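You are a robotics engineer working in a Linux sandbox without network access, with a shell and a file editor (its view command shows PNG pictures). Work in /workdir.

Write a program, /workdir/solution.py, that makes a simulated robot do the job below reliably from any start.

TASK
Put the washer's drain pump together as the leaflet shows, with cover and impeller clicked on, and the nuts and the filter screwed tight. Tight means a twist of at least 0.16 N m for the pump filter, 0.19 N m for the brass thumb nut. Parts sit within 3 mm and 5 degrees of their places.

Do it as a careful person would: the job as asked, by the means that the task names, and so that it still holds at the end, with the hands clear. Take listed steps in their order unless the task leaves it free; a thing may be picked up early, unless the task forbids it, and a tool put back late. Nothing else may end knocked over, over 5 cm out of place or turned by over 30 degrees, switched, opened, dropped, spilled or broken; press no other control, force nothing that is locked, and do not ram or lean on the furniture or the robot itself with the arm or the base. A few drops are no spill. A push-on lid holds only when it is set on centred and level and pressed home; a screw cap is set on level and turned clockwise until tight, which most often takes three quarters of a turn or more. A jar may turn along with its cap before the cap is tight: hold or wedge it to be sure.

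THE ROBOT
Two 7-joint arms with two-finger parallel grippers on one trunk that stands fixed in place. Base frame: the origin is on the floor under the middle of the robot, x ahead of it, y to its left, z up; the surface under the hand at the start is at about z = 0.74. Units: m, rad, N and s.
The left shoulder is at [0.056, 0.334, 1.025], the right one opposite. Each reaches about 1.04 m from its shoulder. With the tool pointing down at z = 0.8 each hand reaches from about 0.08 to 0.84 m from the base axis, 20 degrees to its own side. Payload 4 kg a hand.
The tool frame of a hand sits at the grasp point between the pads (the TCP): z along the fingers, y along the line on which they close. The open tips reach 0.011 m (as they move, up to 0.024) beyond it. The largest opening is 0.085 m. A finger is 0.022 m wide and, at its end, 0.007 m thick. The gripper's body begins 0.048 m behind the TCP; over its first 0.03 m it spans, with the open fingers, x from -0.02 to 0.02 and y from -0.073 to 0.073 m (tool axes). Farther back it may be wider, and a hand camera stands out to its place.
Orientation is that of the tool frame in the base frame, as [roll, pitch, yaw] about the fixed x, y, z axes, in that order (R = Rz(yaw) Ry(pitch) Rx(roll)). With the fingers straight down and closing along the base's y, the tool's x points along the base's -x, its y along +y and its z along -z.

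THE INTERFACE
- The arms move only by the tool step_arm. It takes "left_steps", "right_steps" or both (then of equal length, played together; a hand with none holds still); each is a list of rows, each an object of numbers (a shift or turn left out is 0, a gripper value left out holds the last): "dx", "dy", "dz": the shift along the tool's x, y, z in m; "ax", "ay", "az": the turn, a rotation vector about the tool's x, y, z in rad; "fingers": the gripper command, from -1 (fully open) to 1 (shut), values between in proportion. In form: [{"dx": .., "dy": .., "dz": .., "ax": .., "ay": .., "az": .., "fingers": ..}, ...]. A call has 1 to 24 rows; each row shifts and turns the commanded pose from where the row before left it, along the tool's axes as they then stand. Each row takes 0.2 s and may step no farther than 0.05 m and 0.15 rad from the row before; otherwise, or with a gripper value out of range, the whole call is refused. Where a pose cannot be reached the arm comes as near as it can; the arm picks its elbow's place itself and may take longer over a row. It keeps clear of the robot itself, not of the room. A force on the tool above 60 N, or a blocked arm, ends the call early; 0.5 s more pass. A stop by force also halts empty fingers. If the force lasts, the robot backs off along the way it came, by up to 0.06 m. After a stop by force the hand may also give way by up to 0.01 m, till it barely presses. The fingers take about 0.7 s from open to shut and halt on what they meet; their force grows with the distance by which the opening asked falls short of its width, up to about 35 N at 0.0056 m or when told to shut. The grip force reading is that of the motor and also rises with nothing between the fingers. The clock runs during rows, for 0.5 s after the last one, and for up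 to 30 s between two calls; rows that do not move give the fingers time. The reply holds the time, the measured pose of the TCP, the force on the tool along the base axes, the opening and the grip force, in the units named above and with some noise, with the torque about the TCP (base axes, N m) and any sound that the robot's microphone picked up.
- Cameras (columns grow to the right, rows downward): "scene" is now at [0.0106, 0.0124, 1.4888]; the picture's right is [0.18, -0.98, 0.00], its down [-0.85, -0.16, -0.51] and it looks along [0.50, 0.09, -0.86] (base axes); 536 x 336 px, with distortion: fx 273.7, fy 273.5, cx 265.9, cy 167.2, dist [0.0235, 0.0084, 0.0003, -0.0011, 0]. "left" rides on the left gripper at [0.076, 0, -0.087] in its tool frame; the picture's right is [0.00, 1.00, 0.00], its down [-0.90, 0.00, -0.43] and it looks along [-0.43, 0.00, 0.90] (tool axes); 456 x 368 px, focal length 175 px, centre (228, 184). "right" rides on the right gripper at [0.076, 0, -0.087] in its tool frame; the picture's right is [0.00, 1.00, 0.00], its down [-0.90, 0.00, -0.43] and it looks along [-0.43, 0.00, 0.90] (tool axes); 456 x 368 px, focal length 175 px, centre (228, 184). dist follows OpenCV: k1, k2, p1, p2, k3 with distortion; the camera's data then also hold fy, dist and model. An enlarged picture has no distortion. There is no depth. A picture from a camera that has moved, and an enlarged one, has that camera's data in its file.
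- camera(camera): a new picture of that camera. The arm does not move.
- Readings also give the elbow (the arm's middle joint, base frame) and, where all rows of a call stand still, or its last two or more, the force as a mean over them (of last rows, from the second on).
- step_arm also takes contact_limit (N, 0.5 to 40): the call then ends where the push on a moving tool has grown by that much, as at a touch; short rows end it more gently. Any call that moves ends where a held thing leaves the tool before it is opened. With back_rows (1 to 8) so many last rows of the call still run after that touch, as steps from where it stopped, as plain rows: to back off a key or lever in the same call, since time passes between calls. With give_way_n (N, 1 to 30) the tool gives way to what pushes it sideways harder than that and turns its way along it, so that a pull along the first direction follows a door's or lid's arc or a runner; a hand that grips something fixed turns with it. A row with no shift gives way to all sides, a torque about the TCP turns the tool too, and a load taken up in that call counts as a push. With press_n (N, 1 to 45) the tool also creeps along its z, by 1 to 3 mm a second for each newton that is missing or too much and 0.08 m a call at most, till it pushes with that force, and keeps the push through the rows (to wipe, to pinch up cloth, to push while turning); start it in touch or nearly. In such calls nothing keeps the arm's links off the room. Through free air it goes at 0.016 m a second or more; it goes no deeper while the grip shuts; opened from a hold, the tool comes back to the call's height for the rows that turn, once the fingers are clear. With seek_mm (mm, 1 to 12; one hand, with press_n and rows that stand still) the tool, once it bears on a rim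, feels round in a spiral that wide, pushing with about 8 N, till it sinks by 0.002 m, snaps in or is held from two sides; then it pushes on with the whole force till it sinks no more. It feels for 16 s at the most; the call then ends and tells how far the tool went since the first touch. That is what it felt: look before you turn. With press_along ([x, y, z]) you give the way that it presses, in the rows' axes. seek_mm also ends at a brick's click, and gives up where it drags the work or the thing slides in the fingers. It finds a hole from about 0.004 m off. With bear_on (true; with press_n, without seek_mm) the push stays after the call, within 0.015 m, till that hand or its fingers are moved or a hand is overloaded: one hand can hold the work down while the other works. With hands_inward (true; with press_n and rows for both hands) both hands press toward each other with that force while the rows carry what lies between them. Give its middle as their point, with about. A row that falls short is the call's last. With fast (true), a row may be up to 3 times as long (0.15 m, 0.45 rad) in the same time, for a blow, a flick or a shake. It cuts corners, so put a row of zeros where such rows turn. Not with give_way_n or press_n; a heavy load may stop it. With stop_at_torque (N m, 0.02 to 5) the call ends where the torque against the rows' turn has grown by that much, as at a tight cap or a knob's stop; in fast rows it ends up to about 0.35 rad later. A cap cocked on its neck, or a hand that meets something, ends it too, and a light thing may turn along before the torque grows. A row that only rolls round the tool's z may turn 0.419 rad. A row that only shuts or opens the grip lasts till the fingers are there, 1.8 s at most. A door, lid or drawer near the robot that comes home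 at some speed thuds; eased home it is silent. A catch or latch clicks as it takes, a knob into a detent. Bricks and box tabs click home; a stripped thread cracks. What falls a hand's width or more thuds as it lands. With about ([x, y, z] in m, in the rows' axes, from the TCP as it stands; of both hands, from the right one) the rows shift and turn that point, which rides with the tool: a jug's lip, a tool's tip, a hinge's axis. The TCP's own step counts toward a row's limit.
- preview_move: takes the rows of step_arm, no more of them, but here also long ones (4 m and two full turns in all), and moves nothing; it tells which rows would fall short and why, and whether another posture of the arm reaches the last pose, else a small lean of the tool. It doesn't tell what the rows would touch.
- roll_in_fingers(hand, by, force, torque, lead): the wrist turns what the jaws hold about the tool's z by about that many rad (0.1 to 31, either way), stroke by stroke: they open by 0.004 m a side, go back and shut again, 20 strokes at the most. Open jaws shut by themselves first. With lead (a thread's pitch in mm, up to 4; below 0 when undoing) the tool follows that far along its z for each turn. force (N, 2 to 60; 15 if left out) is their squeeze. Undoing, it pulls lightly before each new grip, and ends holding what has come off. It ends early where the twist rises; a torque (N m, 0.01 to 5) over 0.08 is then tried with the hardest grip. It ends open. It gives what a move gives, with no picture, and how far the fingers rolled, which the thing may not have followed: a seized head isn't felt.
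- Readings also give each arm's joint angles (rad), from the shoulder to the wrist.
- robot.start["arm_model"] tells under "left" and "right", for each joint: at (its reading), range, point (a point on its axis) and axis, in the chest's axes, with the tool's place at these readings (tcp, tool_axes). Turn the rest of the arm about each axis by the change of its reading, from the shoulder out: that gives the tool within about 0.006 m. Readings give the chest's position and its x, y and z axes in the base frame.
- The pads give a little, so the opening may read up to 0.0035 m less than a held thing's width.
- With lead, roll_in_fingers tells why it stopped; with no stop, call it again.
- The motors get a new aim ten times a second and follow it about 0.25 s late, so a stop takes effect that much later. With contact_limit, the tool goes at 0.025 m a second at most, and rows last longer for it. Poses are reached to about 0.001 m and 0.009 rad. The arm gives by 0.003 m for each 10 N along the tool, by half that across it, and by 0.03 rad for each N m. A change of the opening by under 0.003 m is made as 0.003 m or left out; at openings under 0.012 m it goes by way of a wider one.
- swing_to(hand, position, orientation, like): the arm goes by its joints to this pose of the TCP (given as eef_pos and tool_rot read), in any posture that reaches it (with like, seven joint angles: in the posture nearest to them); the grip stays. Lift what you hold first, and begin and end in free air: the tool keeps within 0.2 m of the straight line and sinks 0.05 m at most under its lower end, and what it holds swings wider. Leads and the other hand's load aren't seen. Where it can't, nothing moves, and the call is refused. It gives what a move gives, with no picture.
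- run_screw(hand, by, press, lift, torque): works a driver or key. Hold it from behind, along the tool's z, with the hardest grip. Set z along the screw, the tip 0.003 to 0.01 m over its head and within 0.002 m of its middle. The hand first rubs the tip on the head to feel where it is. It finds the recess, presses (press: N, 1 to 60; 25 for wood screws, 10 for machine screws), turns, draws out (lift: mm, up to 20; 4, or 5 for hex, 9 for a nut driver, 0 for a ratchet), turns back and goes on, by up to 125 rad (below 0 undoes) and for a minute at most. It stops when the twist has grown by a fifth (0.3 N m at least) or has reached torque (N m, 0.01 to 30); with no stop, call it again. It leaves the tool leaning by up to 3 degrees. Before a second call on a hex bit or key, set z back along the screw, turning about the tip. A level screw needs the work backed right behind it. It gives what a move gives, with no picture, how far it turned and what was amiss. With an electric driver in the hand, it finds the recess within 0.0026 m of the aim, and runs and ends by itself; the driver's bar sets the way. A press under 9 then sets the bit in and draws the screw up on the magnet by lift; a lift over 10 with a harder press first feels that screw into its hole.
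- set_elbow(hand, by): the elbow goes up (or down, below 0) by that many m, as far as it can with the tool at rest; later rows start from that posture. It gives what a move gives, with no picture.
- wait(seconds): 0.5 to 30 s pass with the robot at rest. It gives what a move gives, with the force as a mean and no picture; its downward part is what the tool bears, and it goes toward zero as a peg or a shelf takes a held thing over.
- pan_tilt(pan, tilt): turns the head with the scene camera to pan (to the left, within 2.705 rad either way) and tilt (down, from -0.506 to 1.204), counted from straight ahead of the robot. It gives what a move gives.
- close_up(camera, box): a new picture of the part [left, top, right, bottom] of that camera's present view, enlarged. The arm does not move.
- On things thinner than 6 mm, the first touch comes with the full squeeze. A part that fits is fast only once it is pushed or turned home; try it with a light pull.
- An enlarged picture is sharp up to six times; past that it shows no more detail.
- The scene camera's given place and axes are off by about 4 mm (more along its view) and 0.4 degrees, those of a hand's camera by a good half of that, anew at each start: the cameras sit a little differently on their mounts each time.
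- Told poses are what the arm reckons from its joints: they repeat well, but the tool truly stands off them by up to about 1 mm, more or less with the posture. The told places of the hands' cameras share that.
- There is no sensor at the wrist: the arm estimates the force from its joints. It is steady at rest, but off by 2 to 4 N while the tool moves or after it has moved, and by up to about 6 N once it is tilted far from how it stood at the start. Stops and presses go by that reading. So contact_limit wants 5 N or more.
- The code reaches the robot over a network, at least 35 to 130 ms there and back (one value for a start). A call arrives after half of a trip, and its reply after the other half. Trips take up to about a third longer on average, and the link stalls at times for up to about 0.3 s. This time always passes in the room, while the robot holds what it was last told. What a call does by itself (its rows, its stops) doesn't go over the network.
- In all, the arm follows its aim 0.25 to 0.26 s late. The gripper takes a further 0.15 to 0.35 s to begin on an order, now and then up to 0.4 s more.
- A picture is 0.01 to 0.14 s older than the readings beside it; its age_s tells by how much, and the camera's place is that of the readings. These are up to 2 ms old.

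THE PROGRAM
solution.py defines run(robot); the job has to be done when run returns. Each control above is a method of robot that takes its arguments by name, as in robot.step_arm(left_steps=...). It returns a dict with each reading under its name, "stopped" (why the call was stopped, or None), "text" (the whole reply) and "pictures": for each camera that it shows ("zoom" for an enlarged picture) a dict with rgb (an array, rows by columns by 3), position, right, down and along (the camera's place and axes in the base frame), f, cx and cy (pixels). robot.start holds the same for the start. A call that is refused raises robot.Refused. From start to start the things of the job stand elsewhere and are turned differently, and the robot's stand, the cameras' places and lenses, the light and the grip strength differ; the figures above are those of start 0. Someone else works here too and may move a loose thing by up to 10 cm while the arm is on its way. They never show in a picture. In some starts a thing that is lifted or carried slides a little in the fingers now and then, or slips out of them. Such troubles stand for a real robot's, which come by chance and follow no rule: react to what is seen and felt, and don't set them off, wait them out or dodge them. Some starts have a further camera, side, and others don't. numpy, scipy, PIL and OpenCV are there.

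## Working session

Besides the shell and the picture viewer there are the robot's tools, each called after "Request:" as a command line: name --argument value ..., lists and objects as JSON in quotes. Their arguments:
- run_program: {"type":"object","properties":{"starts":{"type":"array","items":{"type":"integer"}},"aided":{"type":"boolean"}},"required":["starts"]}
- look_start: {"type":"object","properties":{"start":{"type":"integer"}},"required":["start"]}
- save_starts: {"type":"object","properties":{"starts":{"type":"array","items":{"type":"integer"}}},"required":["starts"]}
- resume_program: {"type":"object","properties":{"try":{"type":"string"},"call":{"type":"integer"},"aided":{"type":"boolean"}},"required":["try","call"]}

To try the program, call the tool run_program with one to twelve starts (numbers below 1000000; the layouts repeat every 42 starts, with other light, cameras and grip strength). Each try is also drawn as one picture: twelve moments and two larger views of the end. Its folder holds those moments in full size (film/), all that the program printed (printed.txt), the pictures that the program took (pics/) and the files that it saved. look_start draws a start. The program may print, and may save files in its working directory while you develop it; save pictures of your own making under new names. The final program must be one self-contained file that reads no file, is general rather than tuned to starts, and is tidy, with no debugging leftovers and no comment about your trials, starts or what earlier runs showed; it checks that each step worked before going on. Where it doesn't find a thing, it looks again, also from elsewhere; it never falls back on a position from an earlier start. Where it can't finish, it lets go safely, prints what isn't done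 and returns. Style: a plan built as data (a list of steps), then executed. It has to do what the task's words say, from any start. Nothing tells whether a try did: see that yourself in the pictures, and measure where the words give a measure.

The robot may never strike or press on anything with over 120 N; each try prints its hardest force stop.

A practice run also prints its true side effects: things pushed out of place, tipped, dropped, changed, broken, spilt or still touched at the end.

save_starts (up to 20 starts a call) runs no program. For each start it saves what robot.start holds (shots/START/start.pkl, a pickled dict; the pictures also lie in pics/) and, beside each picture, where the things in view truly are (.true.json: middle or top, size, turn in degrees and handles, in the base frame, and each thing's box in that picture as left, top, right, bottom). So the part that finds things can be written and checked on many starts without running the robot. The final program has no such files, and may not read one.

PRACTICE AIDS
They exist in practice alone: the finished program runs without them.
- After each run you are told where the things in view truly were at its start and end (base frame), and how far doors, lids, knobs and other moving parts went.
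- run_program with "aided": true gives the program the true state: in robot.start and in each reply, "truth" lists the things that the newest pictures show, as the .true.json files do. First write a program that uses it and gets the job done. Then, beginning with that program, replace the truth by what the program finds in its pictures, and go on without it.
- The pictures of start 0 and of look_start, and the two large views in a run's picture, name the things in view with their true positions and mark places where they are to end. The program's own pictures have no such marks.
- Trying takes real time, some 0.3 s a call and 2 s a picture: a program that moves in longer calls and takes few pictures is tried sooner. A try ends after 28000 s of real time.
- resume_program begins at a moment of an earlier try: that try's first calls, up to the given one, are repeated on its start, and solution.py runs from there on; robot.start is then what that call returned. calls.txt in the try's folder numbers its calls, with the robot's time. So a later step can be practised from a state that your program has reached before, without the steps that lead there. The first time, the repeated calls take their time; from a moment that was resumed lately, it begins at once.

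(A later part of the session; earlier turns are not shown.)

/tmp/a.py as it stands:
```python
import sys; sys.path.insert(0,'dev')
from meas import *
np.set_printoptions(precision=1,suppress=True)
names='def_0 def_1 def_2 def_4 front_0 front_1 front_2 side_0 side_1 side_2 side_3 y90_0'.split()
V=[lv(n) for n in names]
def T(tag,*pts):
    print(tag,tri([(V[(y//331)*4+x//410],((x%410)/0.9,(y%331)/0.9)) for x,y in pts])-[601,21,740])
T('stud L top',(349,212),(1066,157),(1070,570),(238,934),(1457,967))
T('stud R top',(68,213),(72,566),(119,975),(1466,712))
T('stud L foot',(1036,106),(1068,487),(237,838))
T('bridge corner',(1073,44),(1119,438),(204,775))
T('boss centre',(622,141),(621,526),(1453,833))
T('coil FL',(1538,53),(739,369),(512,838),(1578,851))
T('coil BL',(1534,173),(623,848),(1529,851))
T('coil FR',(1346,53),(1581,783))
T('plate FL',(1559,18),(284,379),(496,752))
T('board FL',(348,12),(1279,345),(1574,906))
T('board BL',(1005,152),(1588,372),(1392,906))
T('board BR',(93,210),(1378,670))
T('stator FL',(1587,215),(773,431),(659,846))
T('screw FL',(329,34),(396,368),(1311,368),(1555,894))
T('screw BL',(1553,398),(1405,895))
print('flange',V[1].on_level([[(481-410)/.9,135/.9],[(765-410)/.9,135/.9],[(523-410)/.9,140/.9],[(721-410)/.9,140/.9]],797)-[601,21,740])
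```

```bash
cd /workdir/dev; sed -n 420,860p ../solution.py
```

```text
                4, (-1.1, 1.25, 0.1), (0.7, 0.35, 0.18), (0, 10, 11), 19,
                (Hold(27, 9, 6, (45, 135, 225, 315)),))

RING = Kind("seal ring", [Tube(28.8, (0, 8), 0.3, bore=23.2)],
            0, (-0.6, 0.8, -0.38), (0.6, 0.3, 0.22), (23, 29, 6), 30, (Hold(8, 6, 2.7, aside=24.8),),
            reversible=True)

SPOUTS = (Tube(10.5, (26, 45.6), 0.5, bore=7.1, at=frame((0, -7.5, 19.9), -np.pi / 2 * Y)),
          Tube(16.9, (23.5, 45.7), 0.5, bore=13, at=frame((0, 0, 40.4), np.pi / 2 * Y)))
HOUSING = Kind("pump housing", [Tube(27.9, (0, 71.1), 0.5, bore=22.9), *SPOUTS] + both_sides(lambda side: [
    Box((-10.8, 10.8), span(side, 24, 77.9), (0, 5), 0.3),
    Tube(3.15, (4.95, 5.05), at=frame((0, side * STUD_Y, 0))),
]), 1, (-0.3, 0.07, 0.15), (0.7, 0.07, 0.08), (0, 34, 36), 60,
    (Hold(56, 65, 6.5), Hold(56, 62, 13), Hold(56, 45, 13), Hold(56, 20, 13), Hold(56, 8, 11), Hold(56, 2, 6.5)),
    marks=SPOUTS)

NUT = Kind("brass thumb nut", [Tube(12, (3.8, 13.5), 0.3, bore=3.8), Tube(9.1, (0, 5), 0.3)],
           0, (-0.4, 0.36, -0.9), (0.8, 0.22, 0.35), (0, 11, 11), 13, (Hold(24.6, 9, 6), Hold(24.6, 6, 5.5)))

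# The filter lies on the rims of its cage and its cap, with its grip at any angle.
FILTER = Kind("pump filter", [Tube(19.65, (0, 35.8), 0.3), Tube(21.95, (34.6, 47.3), 0.5),
                              Tube(28.7, (46, 51.8), 0.7), Box((-24.6, 24.6), (-5.9, 5.9), (50, 69.6), 1.5)],
              2, (-0.7, -0.7, 0.13), (0.8, 0.3, 0.12), (0, 24, 26), 42,
              (Hold(57.8, 49.2, 10), Hold(39.5, 21, 9), Hold(39.5, 10, 9), Hold(70, 35, 6, endwise=True)),
              rests=tuple(frame((-35, 0, 19.4), np.radians(79) * Y) @ frame(turn=roll * Z)
                          for roll in np.radians(range(0, 180, 30))))

# The edges of the open finger pads, in the tool frame.
PADS = both_sides(lambda side: [Wire(
    [(-10.1, side * 42.55, -16), (-10.1, side * 42.55, 5)], [(-5, side * 42.55, 11), (7, side * 42.55, 11)],
    [(11.9, side * 44, -25), (11.9, side * 44, 4)], [(11.9, side * 49.1, -25), (11.9, side * 49.1, 4)],
    [(10.8, side * 43.5, 9), (10.8, side * 48, 9)])])


def tip_reach(gap):
    """How far the finger tips stand beyond the TCP."""
    return np.sqrt(57.5 ** 2 - (gap / 2 - 5.6) ** 2) - 33.2


@lru_cache(maxsize=None)
def gripper(gap):
    """The hand in its tool frame."""
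    half, tip = gap / 2, tip_reach(gap)
    swing = np.arcsin((half - 5.6) / 57.5) - np.arcsin(37 / 57.5)
    knuckle = (30.6, -83.5) + 31.7 * np.array([np.cos(swing + 0.12), -np.sin(swing + 0.12)])

    def bar(side, start, end, width):
        way = np.subtract(end, start) * (side, 1)
        at = frame((0, side * start[0], start[1]), np.arctan2(way[1], way[0]) * X)
        return Box((-width / 2, width / 2), (-3, np.linalg.norm(way) + 3), (-6, 6), at=at)
    return both_sides(lambda side: [
        Box((-7, 7), span(side, half, half + 7.5), (tip - 5, tip)),
        Box((-11, 11), span(side, half, half + 7.5), (tip - 37.5, tip - 2)),
        bar(side, (half + 7, tip - 22), (half + 25.5, tip - 51), 22),
        bar(side, (half + 25.5, tip - 51), knuckle, 22),
        bar(side, (13.2, -77.5), (half + 7.5, tip - 44.5), 39),
    ]) + [Box((-20, 20), (-38, 38), (-90, -62)), Box((-60, 38), (-43, 43), (-130, -74)), Tube(47, (-330, -120))]

CAMERA = Box((38, 100), (-28, 28), (-130, -70))


# ---------------------------------------------------------------- Finding things

CELL = 2.0
GRID = np.stack(np.meshgrid(np.arange(180, 900, CELL), np.arange(-640, 640, CELL), indexing="ij"), -1)


def silhouette(view, bodies):
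    """The pixels that the bodies cover."""
    mask = np.zeros(view.rgb.shape[:2], np.uint8)
    for solids, pose in bodies:
        for solid in solids:
            points = carry(pose, skin((solid,)))
            points = points[(points - view.eye) @ view.pose[:3, 2] > 10]
            if len(points) > 2:
                cv2.fillConvexPoly(mask, cv2.convexHull(view.project(points).round().astype(np.int32)), 1)
    return cv2.dilate(mask, np.ones((3, 3))) > 0


def tints(view):
    """Each pixel's brightness and colour against those of the table around it, and how like the table it is."""
    red, green, blue = np.log(cv2.GaussianBlur(view.rgb, (0, 0), 0.7) + 8).transpose(2, 0, 1)
    tint = np.dstack([green, red - green, blue - green])
    x, y, _ = view.on_level(np.indices(view.size).T, TABLE).transpose(2, 0, 1)
    table = (np.abs(x - 550) < 320) & (np.abs(y) < 470) & ~silhouette(view, view.covers)
    relative = tint - np.median(tint[table if table.any() else ~table], axis=0)
    for _ in range(2):
        weight = (np.abs(relative) < (0.4, 0.06, 0.07)).all(2).astype(np.float32)[..., None] + 1e-4
        known = np.where(weight > 0.5, tint, tint - relative)
        relative = tint - cv2.blur(known * weight, (91, 91)) / cv2.blur(weight, (91, 91))[..., None]
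    return relative, np.exp(-0.5 * ((relative[..., 1:] / 0.06) ** 2).sum(2)).astype(np.float32)


def ring_mean(image, known, inner, outer):
    """The mean of the known values in a ring around each cell of the grid; what is unknown weighs little."""
    steps = np.arange(-int(outer / CELL), int(outer / CELL) + 1) * CELL
    distance = np.hypot(*np.meshgrid(steps, steps))
    kernel = ((distance >= inner) & (distance <= outer)).astype(np.float32)
    kernel /= kernel.sum()
    return cv2.filter2D(image * known, -1, kernel) / np.maximum(cv2.filter2D(known, -1, kernel), 0.6)


def likely_spots(kind, view, bodies, crowded=0.0):
    """Where the colours of a view suggest such a thing: (score, point), the best first.

    crowded tells how much a place counts that is on or next to something else.
    """
    relative, bare = tints(view)
    likeness = np.exp(-0.5 * (((relative - kind.tint) / kind.spread) ** 2).sum(2)).astype(np.float32) * (1 - bare)
    inner, outer, height = kind.patch
    pixels = view.project(np.dstack([GRID, np.full(GRID.shape[:2], TABLE + height)]))
    likeness *= np.where(silhouette(view, bodies), crowded, 1).astype(np.float32)
    free = (~silhouette(view, view.covers if crowded else [*view.covers, *bodies])).astype(np.float32)
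    known = view.sample(free, pixels) * view.shows(pixels, 1).astype(np.float32)
    score = ring_mean(view.sample(likeness, pixels), known, inner, outer)
    score *= np.maximum(ring_mean(view.sample(bare, pixels), known, kind.radius + 5, 1.2 * kind.radius + 14), crowded)
    spots = []
    while len(spots) < 3 and score.max() > 0.08:
        best = GRID.reshape(-1, 2)[score.argmax()]
        spots.append((score.max(), np.array([*best, TABLE])))
        score[np.linalg.norm(GRID - best, axis=2) < 2 * outer] = 0
    return spots


def level_shifts(reach, step):
    steps = np.arange(-int(reach / step), int(reach / step) + 1) * step
    return np.array([(x, y, 0) for x in steps for y in steps if np.hypot(x, y) <= reach])


def turns(folds, step):
    """The turns about z that make a thing look different, about step apart."""
    if not folds:
        return [np.eye(4)]
    return [frame(turn=angle * Z) for angle in np.linspace(0, 2 * np.pi / folds, int(2 * np.pi / folds / step), False)]


def right_way_round(kind, pose, views, bodies):
    """The pose or its half turn, whichever has the thing's marks where the views show them."""
    if not kind.marks:
        return pose
    rest = [solid for solid in kind.solids if solid not in kind.marks]
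    return max((pose, pose @ frame(turn=np.pi * Z)), key=lambda pose: fit(
        kind.marks, pose, views, pose, [0.3] * 3 + [0.003] * 3, [*bodies, (rest, pose)], 0.5)[1])


def fit_level(kind, pose, view, bodies, reach=2.0):
    """Fit a thing that stands on something level."""
    lean = 0.002 if abs(tilt(pose) - tilt(kind.rests[0])) < 0.03 else 0.03
    slack = [10, 10, 0.5, lean, lean, 0.2 if kind.folds or tilt(pose) > 0.3 else 1e-4]
    pose, share = fit(kind.solids, pose, [view], frame(pose[:3, 3]), slack, bodies, reach)
    if len(kind.rests) > 1:
        rolled = [pose @ turn for turn in turns(kind.folds, 0.1)]
        pose = search(kind.solids, rolled, np.zeros((1, 3)), view, 1.0, bodies)[0]
    elif kind.marks:
        pose = right_way_round(kind, pose, [view], bodies)
    else:
        return pose, share
    return fit(kind.solids, pose, [view], frame(pose[:3, 3]), slack, bodies, 1.0)


def recognise(kind, spot, view, bodies):
    """The pose of a thing that rests near a spot, and the share of its edges that the view shows."""
    step = 1 + kind.radius / 30
    upright = len(kind.rests) == 1
    poses = [frame(spot) @ turn @ rest for turn in turns(kind.folds if upright else 1, 3 * step / kind.radius)
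             for rest in kind.rests]
    starts = search(kind.solids, poses, level_shifts(10 + 0.45 * kind.radius, step), view, step, bodies)
    return best_fit(starts, lambda pose: fit_level(kind, pose, view, bodies, 1.5 * step))


def footing(kind, pose):
    """The point under the middle of a thing that is level with its lowest point."""
    return np.array([*carry(pose, kind.patch[2] * Z)[:2], carry(pose, skin(tuple(kind.solids)))[:, 2].min()])


def resting(kind, turn, spot):
    """The pose of a thing that is so turned and has its footing at the spot."""
    return frame(spot - footing(kind, turn)) @ turn


def settled(kind, pose):
    """The pose, trued up where it is nearly upright, on its side or upside down, and nearly on the table."""
    lean = min((slope - tilt(pose) for slope in (0, tilt(kind.rests[0]) or np.pi / 2, np.pi)), key=abs)
    turn = frame(turn=lean * unit(np.cross(Z, pose[:3, 2]))) @ pose if abs(lean) < 0.2 else pose
    spot = footing(kind, pose)
    return resting(kind, turn, (*spot[:2], TABLE) if spot[2] < TABLE + 5 else spot)


def recognise_fallen(kind, spots, views, bodies):
    """The pose of a thing that lies any way up near one of the spots, and the share of its edges that is seen."""
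    size = np.linalg.norm(skin(tuple(kind.solids)) - kind.patch[2] * Z, axis=1).max()
    step = min(0.08 * size, 3.5)
    shifts, starts = level_shifts(20 + 0.3 * size, step), []
    for slope in np.radians(range(0, 90 if kind.reversible else 181, 15)):
        ways = np.linspace(0, 2 * np.pi, max(1, round(24 * np.sin(slope))), False)
        tumbles = [frame(turn=way * Z) @ frame(turn=slope * Y) @ turn
                   for way in ways for turn in turns(kind.folds, 0.26 if len(ways) > 1 else 0.1)]
        for spot in spots:
            poses = [resting(kind, turn, spot) for turn in tumbles]
            starts += search(kind.solids, poses, shifts, views[0], step, bodies, 3)

    def refine(pose):
        for reach in (2 * step, 1.5):
            pose, pivot = right_way_round(kind, pose, views, bodies), frame(carry(pose, kind.patch[2] * Z))
            pose, share = fit(kind.solids, pose, views, pivot, [size / 3] * 3 + [0.3] * 3, bodies, reach)
        return pose, share

    def evidence(found):
        edges = sum(seen_edges(kind.solids, found[0], view, bodies, 1.0)[2].sum() for view in views)
        return (found[1] - 0.5 * kind.clarity) * edges

    def possible(found):
        points = carry(found[0], skin(tuple(kind.solids)))
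        return (TABLE - 6 < points[:, 2].min() < spots[-1][2] + 15
                and all(clearance(points, *body) > -3 for body in bodies))
    return max(filter(possible, map(refine, starts)), key=evidence, default=(starts[0], 0.0))


def in_sight(kind, pose, view, bodies):
    """The share of a thing's outline that is neither covered nor outside the picture."""
    points, _, kinds = outline(kind.solids, carry(inv(pose), view.eye), 3.0)
    points = carry(pose, points[kinds > 0])
    points = points[~hidden(points, view.eye, [(kind.solids, pose)])]
    return np.mean(view.shows(view.project(points)) & ~hidden(points, view.eye, [*view.covers, *bodies]))


# ---------------------------------------------------------------- Moving a hand

ROW = ("dx", "dy", "dz", "ax", "ay", "az")


class Trouble(Exception):
    """A move or a check went wrong."""


def wrap(angle, period=2 * np.pi):
    return (angle + period / 2) % period - period / 2


def attitude(heading, lean=(0, 0, 0)):
    """The tool pointing down with its camera toward heading, then leant by a rotation vector."""
    return frame(turn=lean) @ frame(turn=heading * Z) @ frame(turn=np.pi * X)


def raised(pose, height):
    return frame(height * Z) @ pose


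def rows_through(poses):
    """The rows of step_arm that lead from the first pose through the others."""
    changes = [inv(before) @ after for before, after in zip(poses, poses[1:])]
    return [dict(zip(ROW, map(float, [*change[:3, 3] / 1000, *rotvec(change)])))
            for change in changes]


class Hand:
    """One arm with its gripper and its camera."""

    def __init__(self, robot, side):
        self.robot, self.side = robot, side
        start = robot.start
        self.read(start)
        self.aim, self.snapped = self.pose, False
        base, shoulder = start["arm_model"][side]["point"][:2]
        self.shoulder = 1000 * np.add(start["chest position"], [*base[:2], shoulder[2]])
        first = View(start["pictures"][side])
        self.mount, self.correction = inv(self.pose) @ first.told, np.eye(4)
        self.f, self.size, self.calibrated = first.f, first.size, False

    def read(self, reply):
        position, angles, force, torque, gap = (np.array(reply[f"{self.side}_{name}"]) for name in (
            "eef_pos", "tool_rot", "contact_force", "torque", "finger_gap"))
        self.pose = frame(1000 * position, Rotation.from_euler("xyz", angles).as_matrix())
        self.force, self.torque, self.gap = force, torque, 1000 * float(gap)
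        return reply

    def step(self, rows, **options):
        """Play rows. Returns the reply of the last call, which tells why it stopped, if it did."""
        for first in range(0, len(rows), 24):
            try:
                reply = self.read(self.robot.step_arm(**{self.side + "_steps": rows[first:first + 24]}, **options))
            except self.robot.Refused as refusal:
                raise Trouble(f"a move was refused: {refusal}")
            self.snapped |= "snap" in reply["text"]
            short = reply["stopped"] or "out of reach" in reply["text"]
            if short:
                break
        if "press_n" in options and "seek_mm" not in options:
            self.aim = raised(self.pose, -SAG * options["press_n"])
        elif short:
            self.aim = self.pose
        else:
            for row in rows:
                change = [row.get(name, 0) for name in ROW]
                self.aim = self.aim @ frame(1000 * np.array(change[:3]), change[3:])
        return reply

    def follow(self, stops, stride, **options):
        """Move the aim of the arm along straight lines through the poses."""
        poses = [self.aim]
        for stop in stops:
            poses += self.path(poses[-1], stop, stride)
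        return self.step(rows_through(poses), **options)

    def angles(self, pose):
        """The heading and lean of a pose, and the way from the shoulder to the wrist."""
        axis = np.cross(-Z, pose[:3, 2])
        lean = unit(axis) * np.arctan2(np.linalg.norm(axis), -pose[2, 2])
        camera = (frame(turn=-lean) @ pose)[:3, 0]
        arm = carry(pose, -WRIST * Z) - self.shoulder
        outward = np.arctan2(arm[1], arm[0])
        return outward + wrap(np.arctan2(camera[1], camera[0]) - outward), lean, arm

    def strain(self, pose):
        """How near a pose is to the limits of the arm's length and the wrist's roll: 1 at the limit."""
        heading, _, arm = self.angles(pose)
        length = np.linalg.norm(arm)
        return max(abs(heading - np.arctan2(arm[1], arm[0])) / MOST_ROLL, 1 + (length - LONGEST) / 150,
                   1 + (SHORTEST - length) / 150)

    def path(self, start, end, stride=45.0, turn=0.14):
        """Poses along a straight line, rolling the way that keeps the wrist within its range."""
        (heading, lean, _), (last_heading, last_lean, _) = self.angles(start), self.angles(end)
        way = end[:3, 3] - start[:3, 3]
        angle = abs(last_heading - heading) + np.linalg.norm(last_lean - lean)
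        count = int(max(np.linalg.norm(way) / stride, angle / turn)) + 1
        return [frame(start[:3, 3] + share * way) @ attitude(heading + share * (last_heading - heading),
                                                             lean + share * (last_lean - lean))
                for share in np.arange(1, count + 1) / count]

    def can_pass(self, *stops):
        """Whether the arm can follow straight lines through the poses."""
        poses = [self.pose]
        for stop in stops:
            poses += self.path(poses[-1], stop, 400, 1.2)
        try:
            preview = self.robot.preview_move(**{self.side + "_steps": rows_through(poses)})
        except self.robot.Refused:
            return False
        return "every row is in reach" in preview["text"]

    def go(self, *stops, stride=45.0):
        stopped = self.follow(stops, stride)["stopped"]
        if stopped:
            raise Trouble(f"the {self.side} hand was stopped: {stopped}")
        miss = inv(stops[-1]) @ self.pose
        if np.linalg.norm(miss[:3, 3]) > 30 or np.linalg.norm(rotvec(miss)) > 0.15:
            raise Trouble(f"the {self.side} hand did not get where it was to go")
        miss = inv(self.aim) @ self.pose
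        trust = 0.4 if np.linalg.norm(miss[:3, 3]) < 1.5 else 1.0
        self.aim = self.aim @ frame(trust * miss[:3, 3], trust * rotvec(miss))

    def settle(self, goal):
        """Go to a pose and work off what the joints miss it by."""
        for _ in range(3):
            self.go(goal, stride=15)
            if np.abs(goal[:3, 3] - self.pose[:3, 3]).max() < 0.7:
                break

    def feel(self, goal, force, stride=4.0):
        """Go toward a pose until something pushes back. Returns how far above the pose that was."""
        stopped = self.follow([goal], stride, contact_limit=force)["stopped"]
        return self.pose[2, 3] - goal[2, 3] if stopped else 0.0

    def press(self, force, **options):
        """Bear straight down with a force."""
        self.step([{}] * 5, press_n=force, press_along=[float(-share) for share in self.pose[2, :3]], **options)

    def lift(self, height):
        """Go straight up from where the tool is, even if its aim lies deeper."""
        goal = raised(self.pose, height)
        self.go(goal)
        if np.linalg.norm((goal - self.pose)[:3, 3]) > 2:
            self.go(goal)

    def open(self, gap):
        self.step([{"fingers": float(np.clip(1 - 2 * gap / WIDEST, -1, 1))}])

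    def holds(self, width):
        return abs(self.gap - width) < 4

    def swing(self, goal):
        """Go to a pose by the joints, into the posture that the arm works in."""
        angles = Rotation.from_matrix(goal[:3, :3]).as_euler("xyz")
        try:
            self.read(self.robot.swing_to(hand=self.side, position=list(goal[:3, 3] / 1000), orientation=list(angles),
                                          like=[0, 0.4, 0, 1.6, 0, 1.2, 0]))
        except self.robot.Refused as refusal:
            raise Trouble(f"a swing was refused: {refusal}")
        self.aim = self.pose

    def zoom(self, middle, share):
        """A picture of that share of the camera's view, as nearly around a pixel as the view allows."""
        half = self.size / 2 * share
        middle = np.clip(middle, half, self.size - half)
        box = [int(round(edge)) for edge in (*(middle - half), *(middle + half))]
        picture = self.robot.close_up(camera=self.side, box=box)["pictures"]["zoom"]
        return View(picture, self.correction, [(gripper(round(self.gap)), self.pose)])

    def look(self, points):
        """A picture that is enlarged to show just the points."""
        local = carry(inv(self.pose @ self.mount @ self.correction), points)
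        pixels = np.clip(self.f * local[:, :2] / np.maximum(local[:, 2:], 1) + self.size / 2, 0, self.size)
        low, high = pixels.min(0), pixels.max(0)
        return self.zoom((low + high) / 2, np.clip(((high - low + 16) / self.size).max(), 1 / 6, 1))

    def overviews(self):
        """Two pictures of what lies ahead of the fingers, whose black would upset the exposure."""
        return [self.zoom((column, 0), 0.57) for column in (0, self.size[0])]

    def calibrate(self):
        """Find where the camera really sits from how it sees the open pads."""
        view = self.look(carry(self.pose, [(x, y, z) for x in (-14, 16) for y in (-53, 53) for z in (-20, 16)]))
        view.covers = ()
        shifts = np.concatenate([level_shifts(8, 0.7) + depth * Z for depth in np.arange(-9, 10, 1.5)])
        pose = search(PADS, [self.pose], shifts @ view.pose[:3, :3].T, view, 0.8)[0]
        pose, share = fit(PADS, pose, [view], view.pose, [3, 3, 4, 0.001, 0.001, 0.004], reach=1.0)
        if share > 0.8:
            self.correction, self.calibrated = inv(view.told) @ self.pose @ inv(pose) @ view.pose, True


# ---------------------------------------------------------------- Keeping track of the table

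# Where the hands look from, as x and y for the left hand; the right one mirrors them.
LOOKOUTS = [(600, 220), (400, 220), (500, 400), (520, 40), (680, 300), (300, 260)]
LOOKOUT_HEIGHT = 960.0
READY, PARK = (400, 300, 1000), (380, 430, 1000)


@dataclass(eq=False)
class Thing:
    kind: Kind
    pose: np.ndarray = None
    seated: bool = False
    doubted: bool = False   # whether it may have fallen over
    turned: float = 0.0     # by how many turns it has been screwed on

    def points(self, pose=None):
        return carry(self.pose if pose is None else pose, skin(tuple(self.kind.solids)))
```

```bash
cd /workdir/dev; sed -n 860,1260p ../solution.py
```

```text
def around(spot, radius, height):
    return spot + np.array([(x, y, z) for x in (-radius, radius) for y in (-radius, radius) for z in (0, height)])


class Bench:
    """The two hands and what is known of the things before them."""

    def __init__(self, robot, kinds):
        self.hands = [Hand(robot, side) for side in ("left", "right")]
        self.body = Thing(BODY, seated=True)
        self.things = [self.body] + [Thing(kind) for kind in kinds]
        self.overviews = []

    def known(self, *but):
        return [thing for thing in self.things if thing.pose is not None and thing not in but]

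    def bodies(self, *but):
        return [(thing.kind.solids, thing.pose) for thing in self.known(*but)]

    def doubt(self, kind):
        for thing in self.things:
            thing.doubted |= thing.kind is kind

    def room(self, pose, gap, *but):
        """How far a hand at this pose stays from the table and the things, up to 15 mm."""
        hand = (*gripper(round(gap)), CAMERA)
        points = carry(pose, skin(hand))
        least = min(15.0, 5 * (points[:, 2].min() - TABLE))
        for thing in self.known(*but):
            least = min(least, clearance(points, thing.kind.solids, thing.pose), clearance(thing.points(), hand, pose))
        # The leaflet leans somewhere behind the pump, so the hand keeps from reaching past its work.
        line = max(self.body.pose[0, 3] + 140, pose[0, 3] + 40)
        return min(least, (line + 0.3 * (points[:, 2] - TABLE) - points[:, 0]).min())

    def above(self, pose, load=None, grip=None):
        """The pose, raised until the hand and its load clear everything."""
        top = max([thing.points()[:, 2].max() for thing in self.known(load)] + [TABLE + 90])
        lowest = carry(pose, skin(tuple(gripper(20))))[:, 2].min()
        if load and grip is not None:
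            lowest = min(lowest, load.points(pose @ inv(grip))[:, 2].min())
        return raised(pose, max(0.0, top + 12 - lowest))

    def route(self, hand, start, end, load=None, grip=None):
        """Poses that lead up, across and down, high enough for a hand that turns on its way."""
        tops = [self.above(pose, load, grip) for pose in (start, end)]
        more = max((self.above(pose, load, grip) - pose)[2, 3] for pose in hand.path(*tops, 1000, 0.4))
        return [*(raised(pose, more) for pose in tops), end]

    def make_way(self, hand, *goals):
        for other in self.hands:
            if other is not hand and any(np.linalg.norm((other.pose - goal)[:2, 3]) < 430 for goal in goals):
                self.park(other)

    def travel(self, hand, goal, load=None, grip=None):
        """Go up, across and down, once the other hand is out of the way."""
        self.make_way(hand, goal)
        stops, stride = self.route(hand, hand.pose, goal, load, grip), 25 if load else 45
        if slant(hand.pose) > 0.1:
            hand.go(stops.pop(0), stride=stride)
        hand.go(*stops, stride=stride)

    def station(self, hand, x, y, z):
        return frame((x, np.sign(hand.shoulder[1]) * y, z)) @ attitude(0)

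    def park(self, hand):
        goal = self.station(hand, *PARK)
        if np.linalg.norm(goal[:3, 3] - hand.pose[:3, 3]) > 20:
            hand.go(*self.route(hand, hand.pose, goal))

    def unwind(self, hand):
        """Draw a hand back and bring its arm into the working posture, which leaning the tool can undo."""
        goal = self.station(hand, *READY)
        self.make_way(hand, goal)
        hand.follow(self.route(hand, hand.pose, frame(goal[:3, 3], hand.pose[:3, :3])), 45)
        hand.swing(goal)

    def absorb(self, part, seat):
        """Count a finished part as a piece of the pump."""
        body = self.body
        solids = [shifted(solid, inv(body.pose) @ seat) for solid in part.kind.solids]
        body.kind = replace(body.kind, solids=body.kind.solids + solids)
        self.things.remove(part)

    def candidates(self, kind, views, least, crowded=0.0):
        """The spots that look like such a thing, the likeliest first, short of the leaflet."""
        line = np.inf if self.body.pose is None else self.body.pose[0, 3] + 220
        spots = [spot for view in views for spot in likely_spots(kind, view, self.bodies(), crowded)]
        return [spot for score, spot in sorted(spots, key=lambda spot: -spot[0]) if score > least and spot[0] < line]

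    def spot(self, hand):
        """Find what is missing in the hand's present view."""
        overviews = hand.overviews()
        self.overviews += overviews
        for thing in sorted(self.things, key=lambda thing: -thing.kind.radius):
            if thing.pose is not None:
                continue
            kind = thing.kind
            for spot in self.candidates(kind, overviews, 0.1 if kind.radius > 50 else 0.2)[:3]:
                view = hand.look(around(spot, 1.3 * kind.radius + 12, 2 * kind.patch[2]))
                pose, share = recognise(kind, spot, view, self.bodies())
                if share > 0.65 * kind.clarity and in_sight(kind, pose, view, self.bodies()) > 0.75:
                    thing.pose = pose
                    break

    def survey(self):
        """Look from one place after another until everything is found."""
        self.overviews = []
        for x, y in LOOKOUTS:
            for hand in self.hands:
                if len(self.known()) == len(self.things):
                    return
                self.travel(hand, self.station(hand, x, y, LOOKOUT_HEIGHT))
                hand.open(WIDEST)
                if not hand.calibrated:
                    hand.calibrate()
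                self.spot(hand)

    def viewpoints(self, spot, part):
        """The hand that looks at a spot most easily, and two poses to look from, leaning outward if it is far."""
        ways = []
        for hand in self.hands:
            outward = unit((spot - hand.shoulder) * (1, 1, 0))
            for lean in (0, 0.2, 0.4, 0.6):
                for heading in np.arctan2(outward[1], outward[0]) + np.radians(range(-90, 91, 30)):
                    middle = frame(spot - 150 * lean * outward) @ attitude(heading, lean * np.cross(outward, Z))
                    poses = [raised(self.above(middle @ frame((-70, side, 0)), part), 25) for side in (-75, 75)]
                    ways.append((max(0.8, *map(hand.strain, poses)) + 0.1 * lean + abs(heading) / 100, hand, poses))
        return min(ways, key=lambda way: way[0])[1:]

    def examine(self, part, spot):
        """Find how a part lies near a spot, whichever way up, from two close views. Returns whether it is there."""
        kind, others, spot = part.kind, self.bodies(part), np.array([*spot[:2], TABLE])
        hand, poses = self.viewpoints(spot, part)
        hand.open(WIDEST)
        views = []
        for pose in poses:
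            self.travel(hand, pose)
            views.append(hand.look(around(spot, 1.3 * kind.radius + 35, 70)))
        views.sort(key=lambda view: hidden(around(spot, kind.radius, 20), view.eye, others).sum())
        levels = LEDGES if BOARD.distance(carry(inv(self.body.pose), [spot]))[0] < 20 else [0]
        pose, share = recognise_fallen(kind, [spot + level * Z for level in levels], views, others)
        if share < 0.6 * kind.clarity or max(in_sight(kind, pose, view, others) for view in views) < 0.6:
            return False
        part.pose, part.doubted = settled(kind, pose), False
        return True

    def hunt(self, part):
        """Look for a part that may have fallen: where it was last seen, then wherever its colours show."""
        spots = [] if part.pose is None else [footing(part.kind, part.pose)]
        part.pose = None
        for spot in self.candidates(part.kind, self.overviews, 0.08, 0.4):
            if all(np.linalg.norm(spot - other) > 25 for other in spots):
                spots.append(spot)
        return any(self.examine(part, spot) for spot in spots[:8])


# ---------------------------------------------------------------- Taking and moving parts

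PLAY = 14.0     # how much wider than a part the fingers open to take it
LEANS = (-48, -36, -24, -12, -6, 0, 6, 12, 24, 36, 48)  # of the tool about the line on which it closes, in degrees
# How a fallen part may be let go, the best first: its tilt in degrees, and its height over the table.
RIGHTING = [(0, 0), (0, 8), (20, 0), (20, 8), (20, 18), (55, 4), (70, 4), (90, 0), (90, 8), (70, 18)]


def grasps(part, holds):
    """The holds, each with the tool poses that take it from above."""
    level = np.arctan2(part.pose[2, 1], part.pose[2, 0]) if tilt(part.pose) > 0.05 else 0.0
    for hold in holds:
        angles = np.radians(hold.turns) if hold.turns else level + np.radians(range(0, 360, 15))
        for turn in [frame(turn=side * np.pi / 2 * X) for side in (1, -1)] if hold.endwise else map(attitude, angles):
            axial = part.pose @ frame(hold.height * Z) @ turn
            if abs(axial[2, 1]) > 0.4:
                continue
            down = np.arctan2(-axial[2, 0], -axial[2, 2])
            for pitch in {0.0, *(down + np.radians([lean for lean in LEANS if abs(lean) <= hold.lean])).round(2)}:
                pose = axial @ frame(turn=pitch * Y)
                yield hold, pose @ frame((0, hold.aside, hold.past - 5 * slant(pose) - tip_reach(hold.width)))


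def hover(pose, height):
    """The tool raised as nearly upward as keeps a part midway between the fingers."""
    return frame(height * unit(Z - pose[2, 1] * pose[:3, 1])) @ pose


def ease(bench, hand, part, pose, gap, grip=None):
    """How easy a tool pose is for a hand, the higher the better; None if it won't do."""
    if slant(pose) > 1.25:
        return None
    strain = max(hand.strain(pose), hand.strain(bench.above(pose, part, grip)))
    if strain > 1:
        return None
    room = bench.room(pose, gap, part)
    return None if room < 0.5 else min(room, 8) / 4 - 2 * strain ** 3 - 2 * slant(pose) - 2 * abs(pose[2, 1])


def snags(bench, part, hold, pose):
    """Whether the fingers would meet something, the part itself included, before they hold it."""
    others = [thing for thing in bench.things if thing is not part]
    return (bench.room(pose, hold.width + 3, *others) < 0
            or any(bench.room(hover(pose, height), hold.width + PLAY) < 0.5 for height in (0, 12, 24, 36)))


def ways_to(bench, part, holds, goals, play, most_lean=np.pi):
    """The ways to bring a part to one of the goals of a grip, the easiest first: merit, hand, hold, grip, last pose."""
    ways = []
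    for hold, pose in grasps(part, holds):
        grip = inv(part.pose) @ pose
        plain = hold is part.kind.holds[0] and max(slant(grip), slant(pose)) < 0.1
        if slant(grip) > most_lean or not plain and snags(bench, part, hold, pose):
            continue
        for hand in bench.hands:
            taking = ease(bench, hand, part, pose, hold.width + PLAY, grip)
            for goal in goals(grip) if taking is not None else ():
                placing = ease(bench, hand, part, goal @ grip, hold.width + play, grip)
                if placing is not None:
                    ways.append((taking + placing - 0.2 * holds.index(hold), hand, hold, grip, goal @ grip))
    return sorted(ways, key=lambda way: -way[0])


def ways_to_seat(bench, part, step):
    folds = step.kind.folds if step.keyed else 24
    seats = [raised(bench.body.pose, step.proud + step.fall) @ frame(step.seat, 2 * np.pi * index / folds * Z)
             for index in range(folds)]
    for lean in [np.pi] if part.kind is FILTER else [0.05, 0.15, 0.25]:
        ways = ways_to(bench, part, part.kind.holds[:1], lambda grip: seats, 8, lean)
        if ways:
            break
    return ways


def choose(bench, part, ways):
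    """The first of the ways that the arm can follow."""
    for _, hand, hold, grip, last in ways[:25]:
        pick = part.pose @ grip
        bench.make_way(hand, pick, last)
        if hand.can_pass(*bench.route(hand, hand.pose, pick), *bench.route(hand, pick, last, part, grip)):
            return hand, hold, grip, last
    return None


def take(bench, hand, part, hold, grip):
    """Look at a part from close by and grip it. Returns the tool's pose in the part's frame."""
    kind, others = part.kind, bench.bodies(part)
    height = part.points()[:, 2].max() + 12 - carry(part.pose @ grip, tip_reach(hold.width) * Z)[2]
    hand.open(hold.width + PLAY)
    bench.travel(hand, hover(part.pose @ grip, height))
    view = hand.look(np.concatenate([part.points() + shift for shift in (8 * X, -8 * X, 8 * Y, -8 * Y)]))
    starts = search(kind.solids, [part.pose], level_shifts(8, 1.0), view, 1.0, others)
    pose, share = best_fit(starts, lambda pose: fit_level(kind, pose, view, others))
    if share < 0.5 * kind.clarity or kind.marks and abs(yaw(inv(part.pose) @ pose)) > 1:
        part.pose = None
        raise Trouble(f"the {kind.name} is not where it was")
    if len(kind.rests) > 1:
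        grip = frame(turn=-yaw(inv(part.pose) @ pose) * Z) @ grip
    part.pose = pose
    hand.settle(hover(pose @ grip, height))
    if hand.feel(pose @ grip, 8) > 2:
        raise Trouble(f"the fingers met something beside the {kind.name}")
    hand.settle(pose @ grip)
    hand.open(0)
    if not hand.holds(hold.width):
        raise Trouble(f"the fingers missed the {kind.name}")
    return inv(pose) @ hand.pose


def set_down(bench, hand, part, grip, goal):
    bench.travel(hand, raised(goal, 15) @ grip, part, grip)
    hand.feel(raised(goal, -3) @ grip, 6)
    part.pose, gap = goal, hand.gap + PLAY
    while hand.gap > 30 and gap < WIDEST and bench.room(hand.pose, gap + 7) > 2:
        gap += 7
    hand.open(gap)
    hand.go(bench.above(hover(hand.pose, 30)))


@contextmanager
def holding(bench, hand, part, hold, grip):
    """Take a part, and put it back if what is done with it goes wrong."""
    grip = take(bench, hand, part, hold, grip)
    origin = part.pose
    try:
        yield grip
    except Trouble:
        part.pose = None
        bench.doubt(part.kind)
        if hand.holds(hold.width):
            set_down(bench, hand, part, grip, origin)
        raise


def free_spot(bench, part):
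    """A place on the table that is clear of the other things and within good reach."""
    others = np.concatenate([thing.points()[::4, :2] for thing in bench.known(part)])

    def merit(spot):
        free = np.linalg.norm(others - spot, axis=1).min() - part.kind.radius
        return min(free, 50) - 0.1 * np.linalg.norm(np.subtract(spot, (470, 0.5 * bench.body.pose[1, 3])))
    return np.array([*max(((x, y) for x in range(380, 521, 35) for y in range(-180, 301, 30)), key=merit), TABLE])


def landings(bench, part):
    """Functions from a grip to the poses in which a part may be let go at a free spot, the best first."""
    kind, spot, lying = part.kind, free_spot(bench, part), part.pose
    spins = [frame(turn=angle * Z) for angle in np.radians(range(0, 360, 30))]

    def amiss(slope):
        return min(slope, abs(slope - np.degrees(tilt(kind.rests[0]))))
    for slope, fall in RIGHTING:
        def righted(grip):
            square = frame(turn=np.arctan2(grip[0, 1], grip[1, 1]) * Z)
            return [resting(kind, spin @ frame(turn=np.radians(side) * Y) @ square, spot + fall * Z)
                    for spin in spins for side in {slope, -slope}]
        if amiss(slope) < amiss(np.degrees(tilt(lying))) - 25:
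            yield righted

    def onward(pose):
        part.pose = pose
        ways = ways_to_seat(bench, part, next(step for step in PLAN if step.kind is kind))
        part.pose = lying
        return ways[0][0] if ways else -np.inf
    turned = sorted((resting(kind, spin @ lying, spot) for spin in spins), key=onward, reverse=True)
    yield lambda grip: turned[:5]
    yield lambda grip: turned


def pushes(bench, part):
    """The ways to push a part toward a free spot, the best first: merit, hand, first pose, last pose."""
    middle, goal, ways = footing(part.kind, part.pose), free_spot(bench, part), []
    for angle in np.radians(range(60, 301, 20)):
        way = np.array([np.cos(angle), np.sin(angle), 0])
        trail = np.concatenate([part.points() + distance * way + 2 * Z for distance in (15, 35, 55, 75)])
        if any(clearance(trail, *body) < 0 for body in bench.bodies(part)):
            continue
        behind = 18 - ((part.points() - middle) @ way).min()
        for hand, lean, heading in product(bench.hands, (0, 0.2, 0.4, 0.6, 0.8), np.radians(range(0, 360, 30))):
            tool = attitude(heading, lean * unit(np.cross(middle - hand.shoulder, Z))) @ frame(-tip_reach(0) * Z)
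            poses = [frame(middle + distance * way + (3 + 10 * lean) * Z) @ tool for distance in (-behind, 0, 40)]
            eases = [ease(bench, hand, part, pose, 0) for pose in poses]
            if None not in eases and all(bench.room(raised(poses[0], height), 0) > 2 for height in (0, 15, 30, 60)):
                ways.append((min(eases) + way @ unit(goal - middle), hand, poses[0], poses[-1]))
    return sorted(ways, key=lambda way: -way[0])


def rake(bench, part):
    """Push a part out from where no hand can take it. Returns the hand that did it."""
    for _, hand, first, last in pushes(bench, part)[:25]:
        bench.make_way(hand, first)
        if hand.can_pass(*bench.route(hand, hand.pose, first), last):
            hand.open(0)
            bench.travel(hand, raised(first, 30))
            if hand.feel(first, 8) < 3:
                hand.follow([last], 5, contact_limit=12)
                part.pose = frame((hand.pose - first)[:3, 3] * (0.7, 0.7, 0)) @ part.pose
            hand.go(bench.above(hand.pose))
            return hand
    raise Trouble(f"no hand reaches the {part.kind.name}")


def relay(bench, part):
    """Bring a part to where the hands reach it well, and set it up if it has fallen over."""
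    ways = (choose(bench, part, ways_to(bench, part, part.kind.holds, goals, PLAY)) for goals in landings(bench, part))
    way = next(filter(None, ways), None)
    certain = way and tilt(part.pose) < 0.1
    if way:
        hand, hold, grip, last = way
        with holding(bench, hand, part, hold, grip) as grip:
            set_down(bench, hand, part, grip, last @ inv(grip))
    else:
        hand = rake(bench, part)
    if slant(hand.pose) > 0.1:
        bench.unwind(hand)
    if not certain and not bench.examine(part, footing(part.kind, part.pose)):
        part.pose = None
        bench.doubt(part.kind)
        raise Trouble(f"the {part.kind.name} is not where it was put")


def access(bench, part):
    """How well a hand gets at a part: 2 with ease, 1 only just, 0 not at all."""
    best = 0
    for (hold, pose), hand in product(grasps(part, part.kind.holds), bench.hands):
        merit = ease(bench, hand, part, pose, hold.width + PLAY)
        grade = 0 if merit is None else 1 if merit < -0.3 else 2
        if grade > best and not snags(bench, part, hold, pose):
            best = grade
        if best == 2:
            break
    return best


def clear_way(bench, part, step):
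    """Move aside the parts that this one would hem in once it is on the pump, and those that hem it in."""
    loose = bench.known(bench.body, part)
    lying, part.pose = part.pose, bench.body.pose @ frame(step.seat)
    later = {other: access(bench, other) for other in loose}
    part.pose = lying
    for other in loose:
        hems = clearance(other.points(), part.kind.solids, lying) < 15 and not access(bench, part)
        if access(bench, other) > (0 if hems else later[other]):
            relay(bench, other)
```

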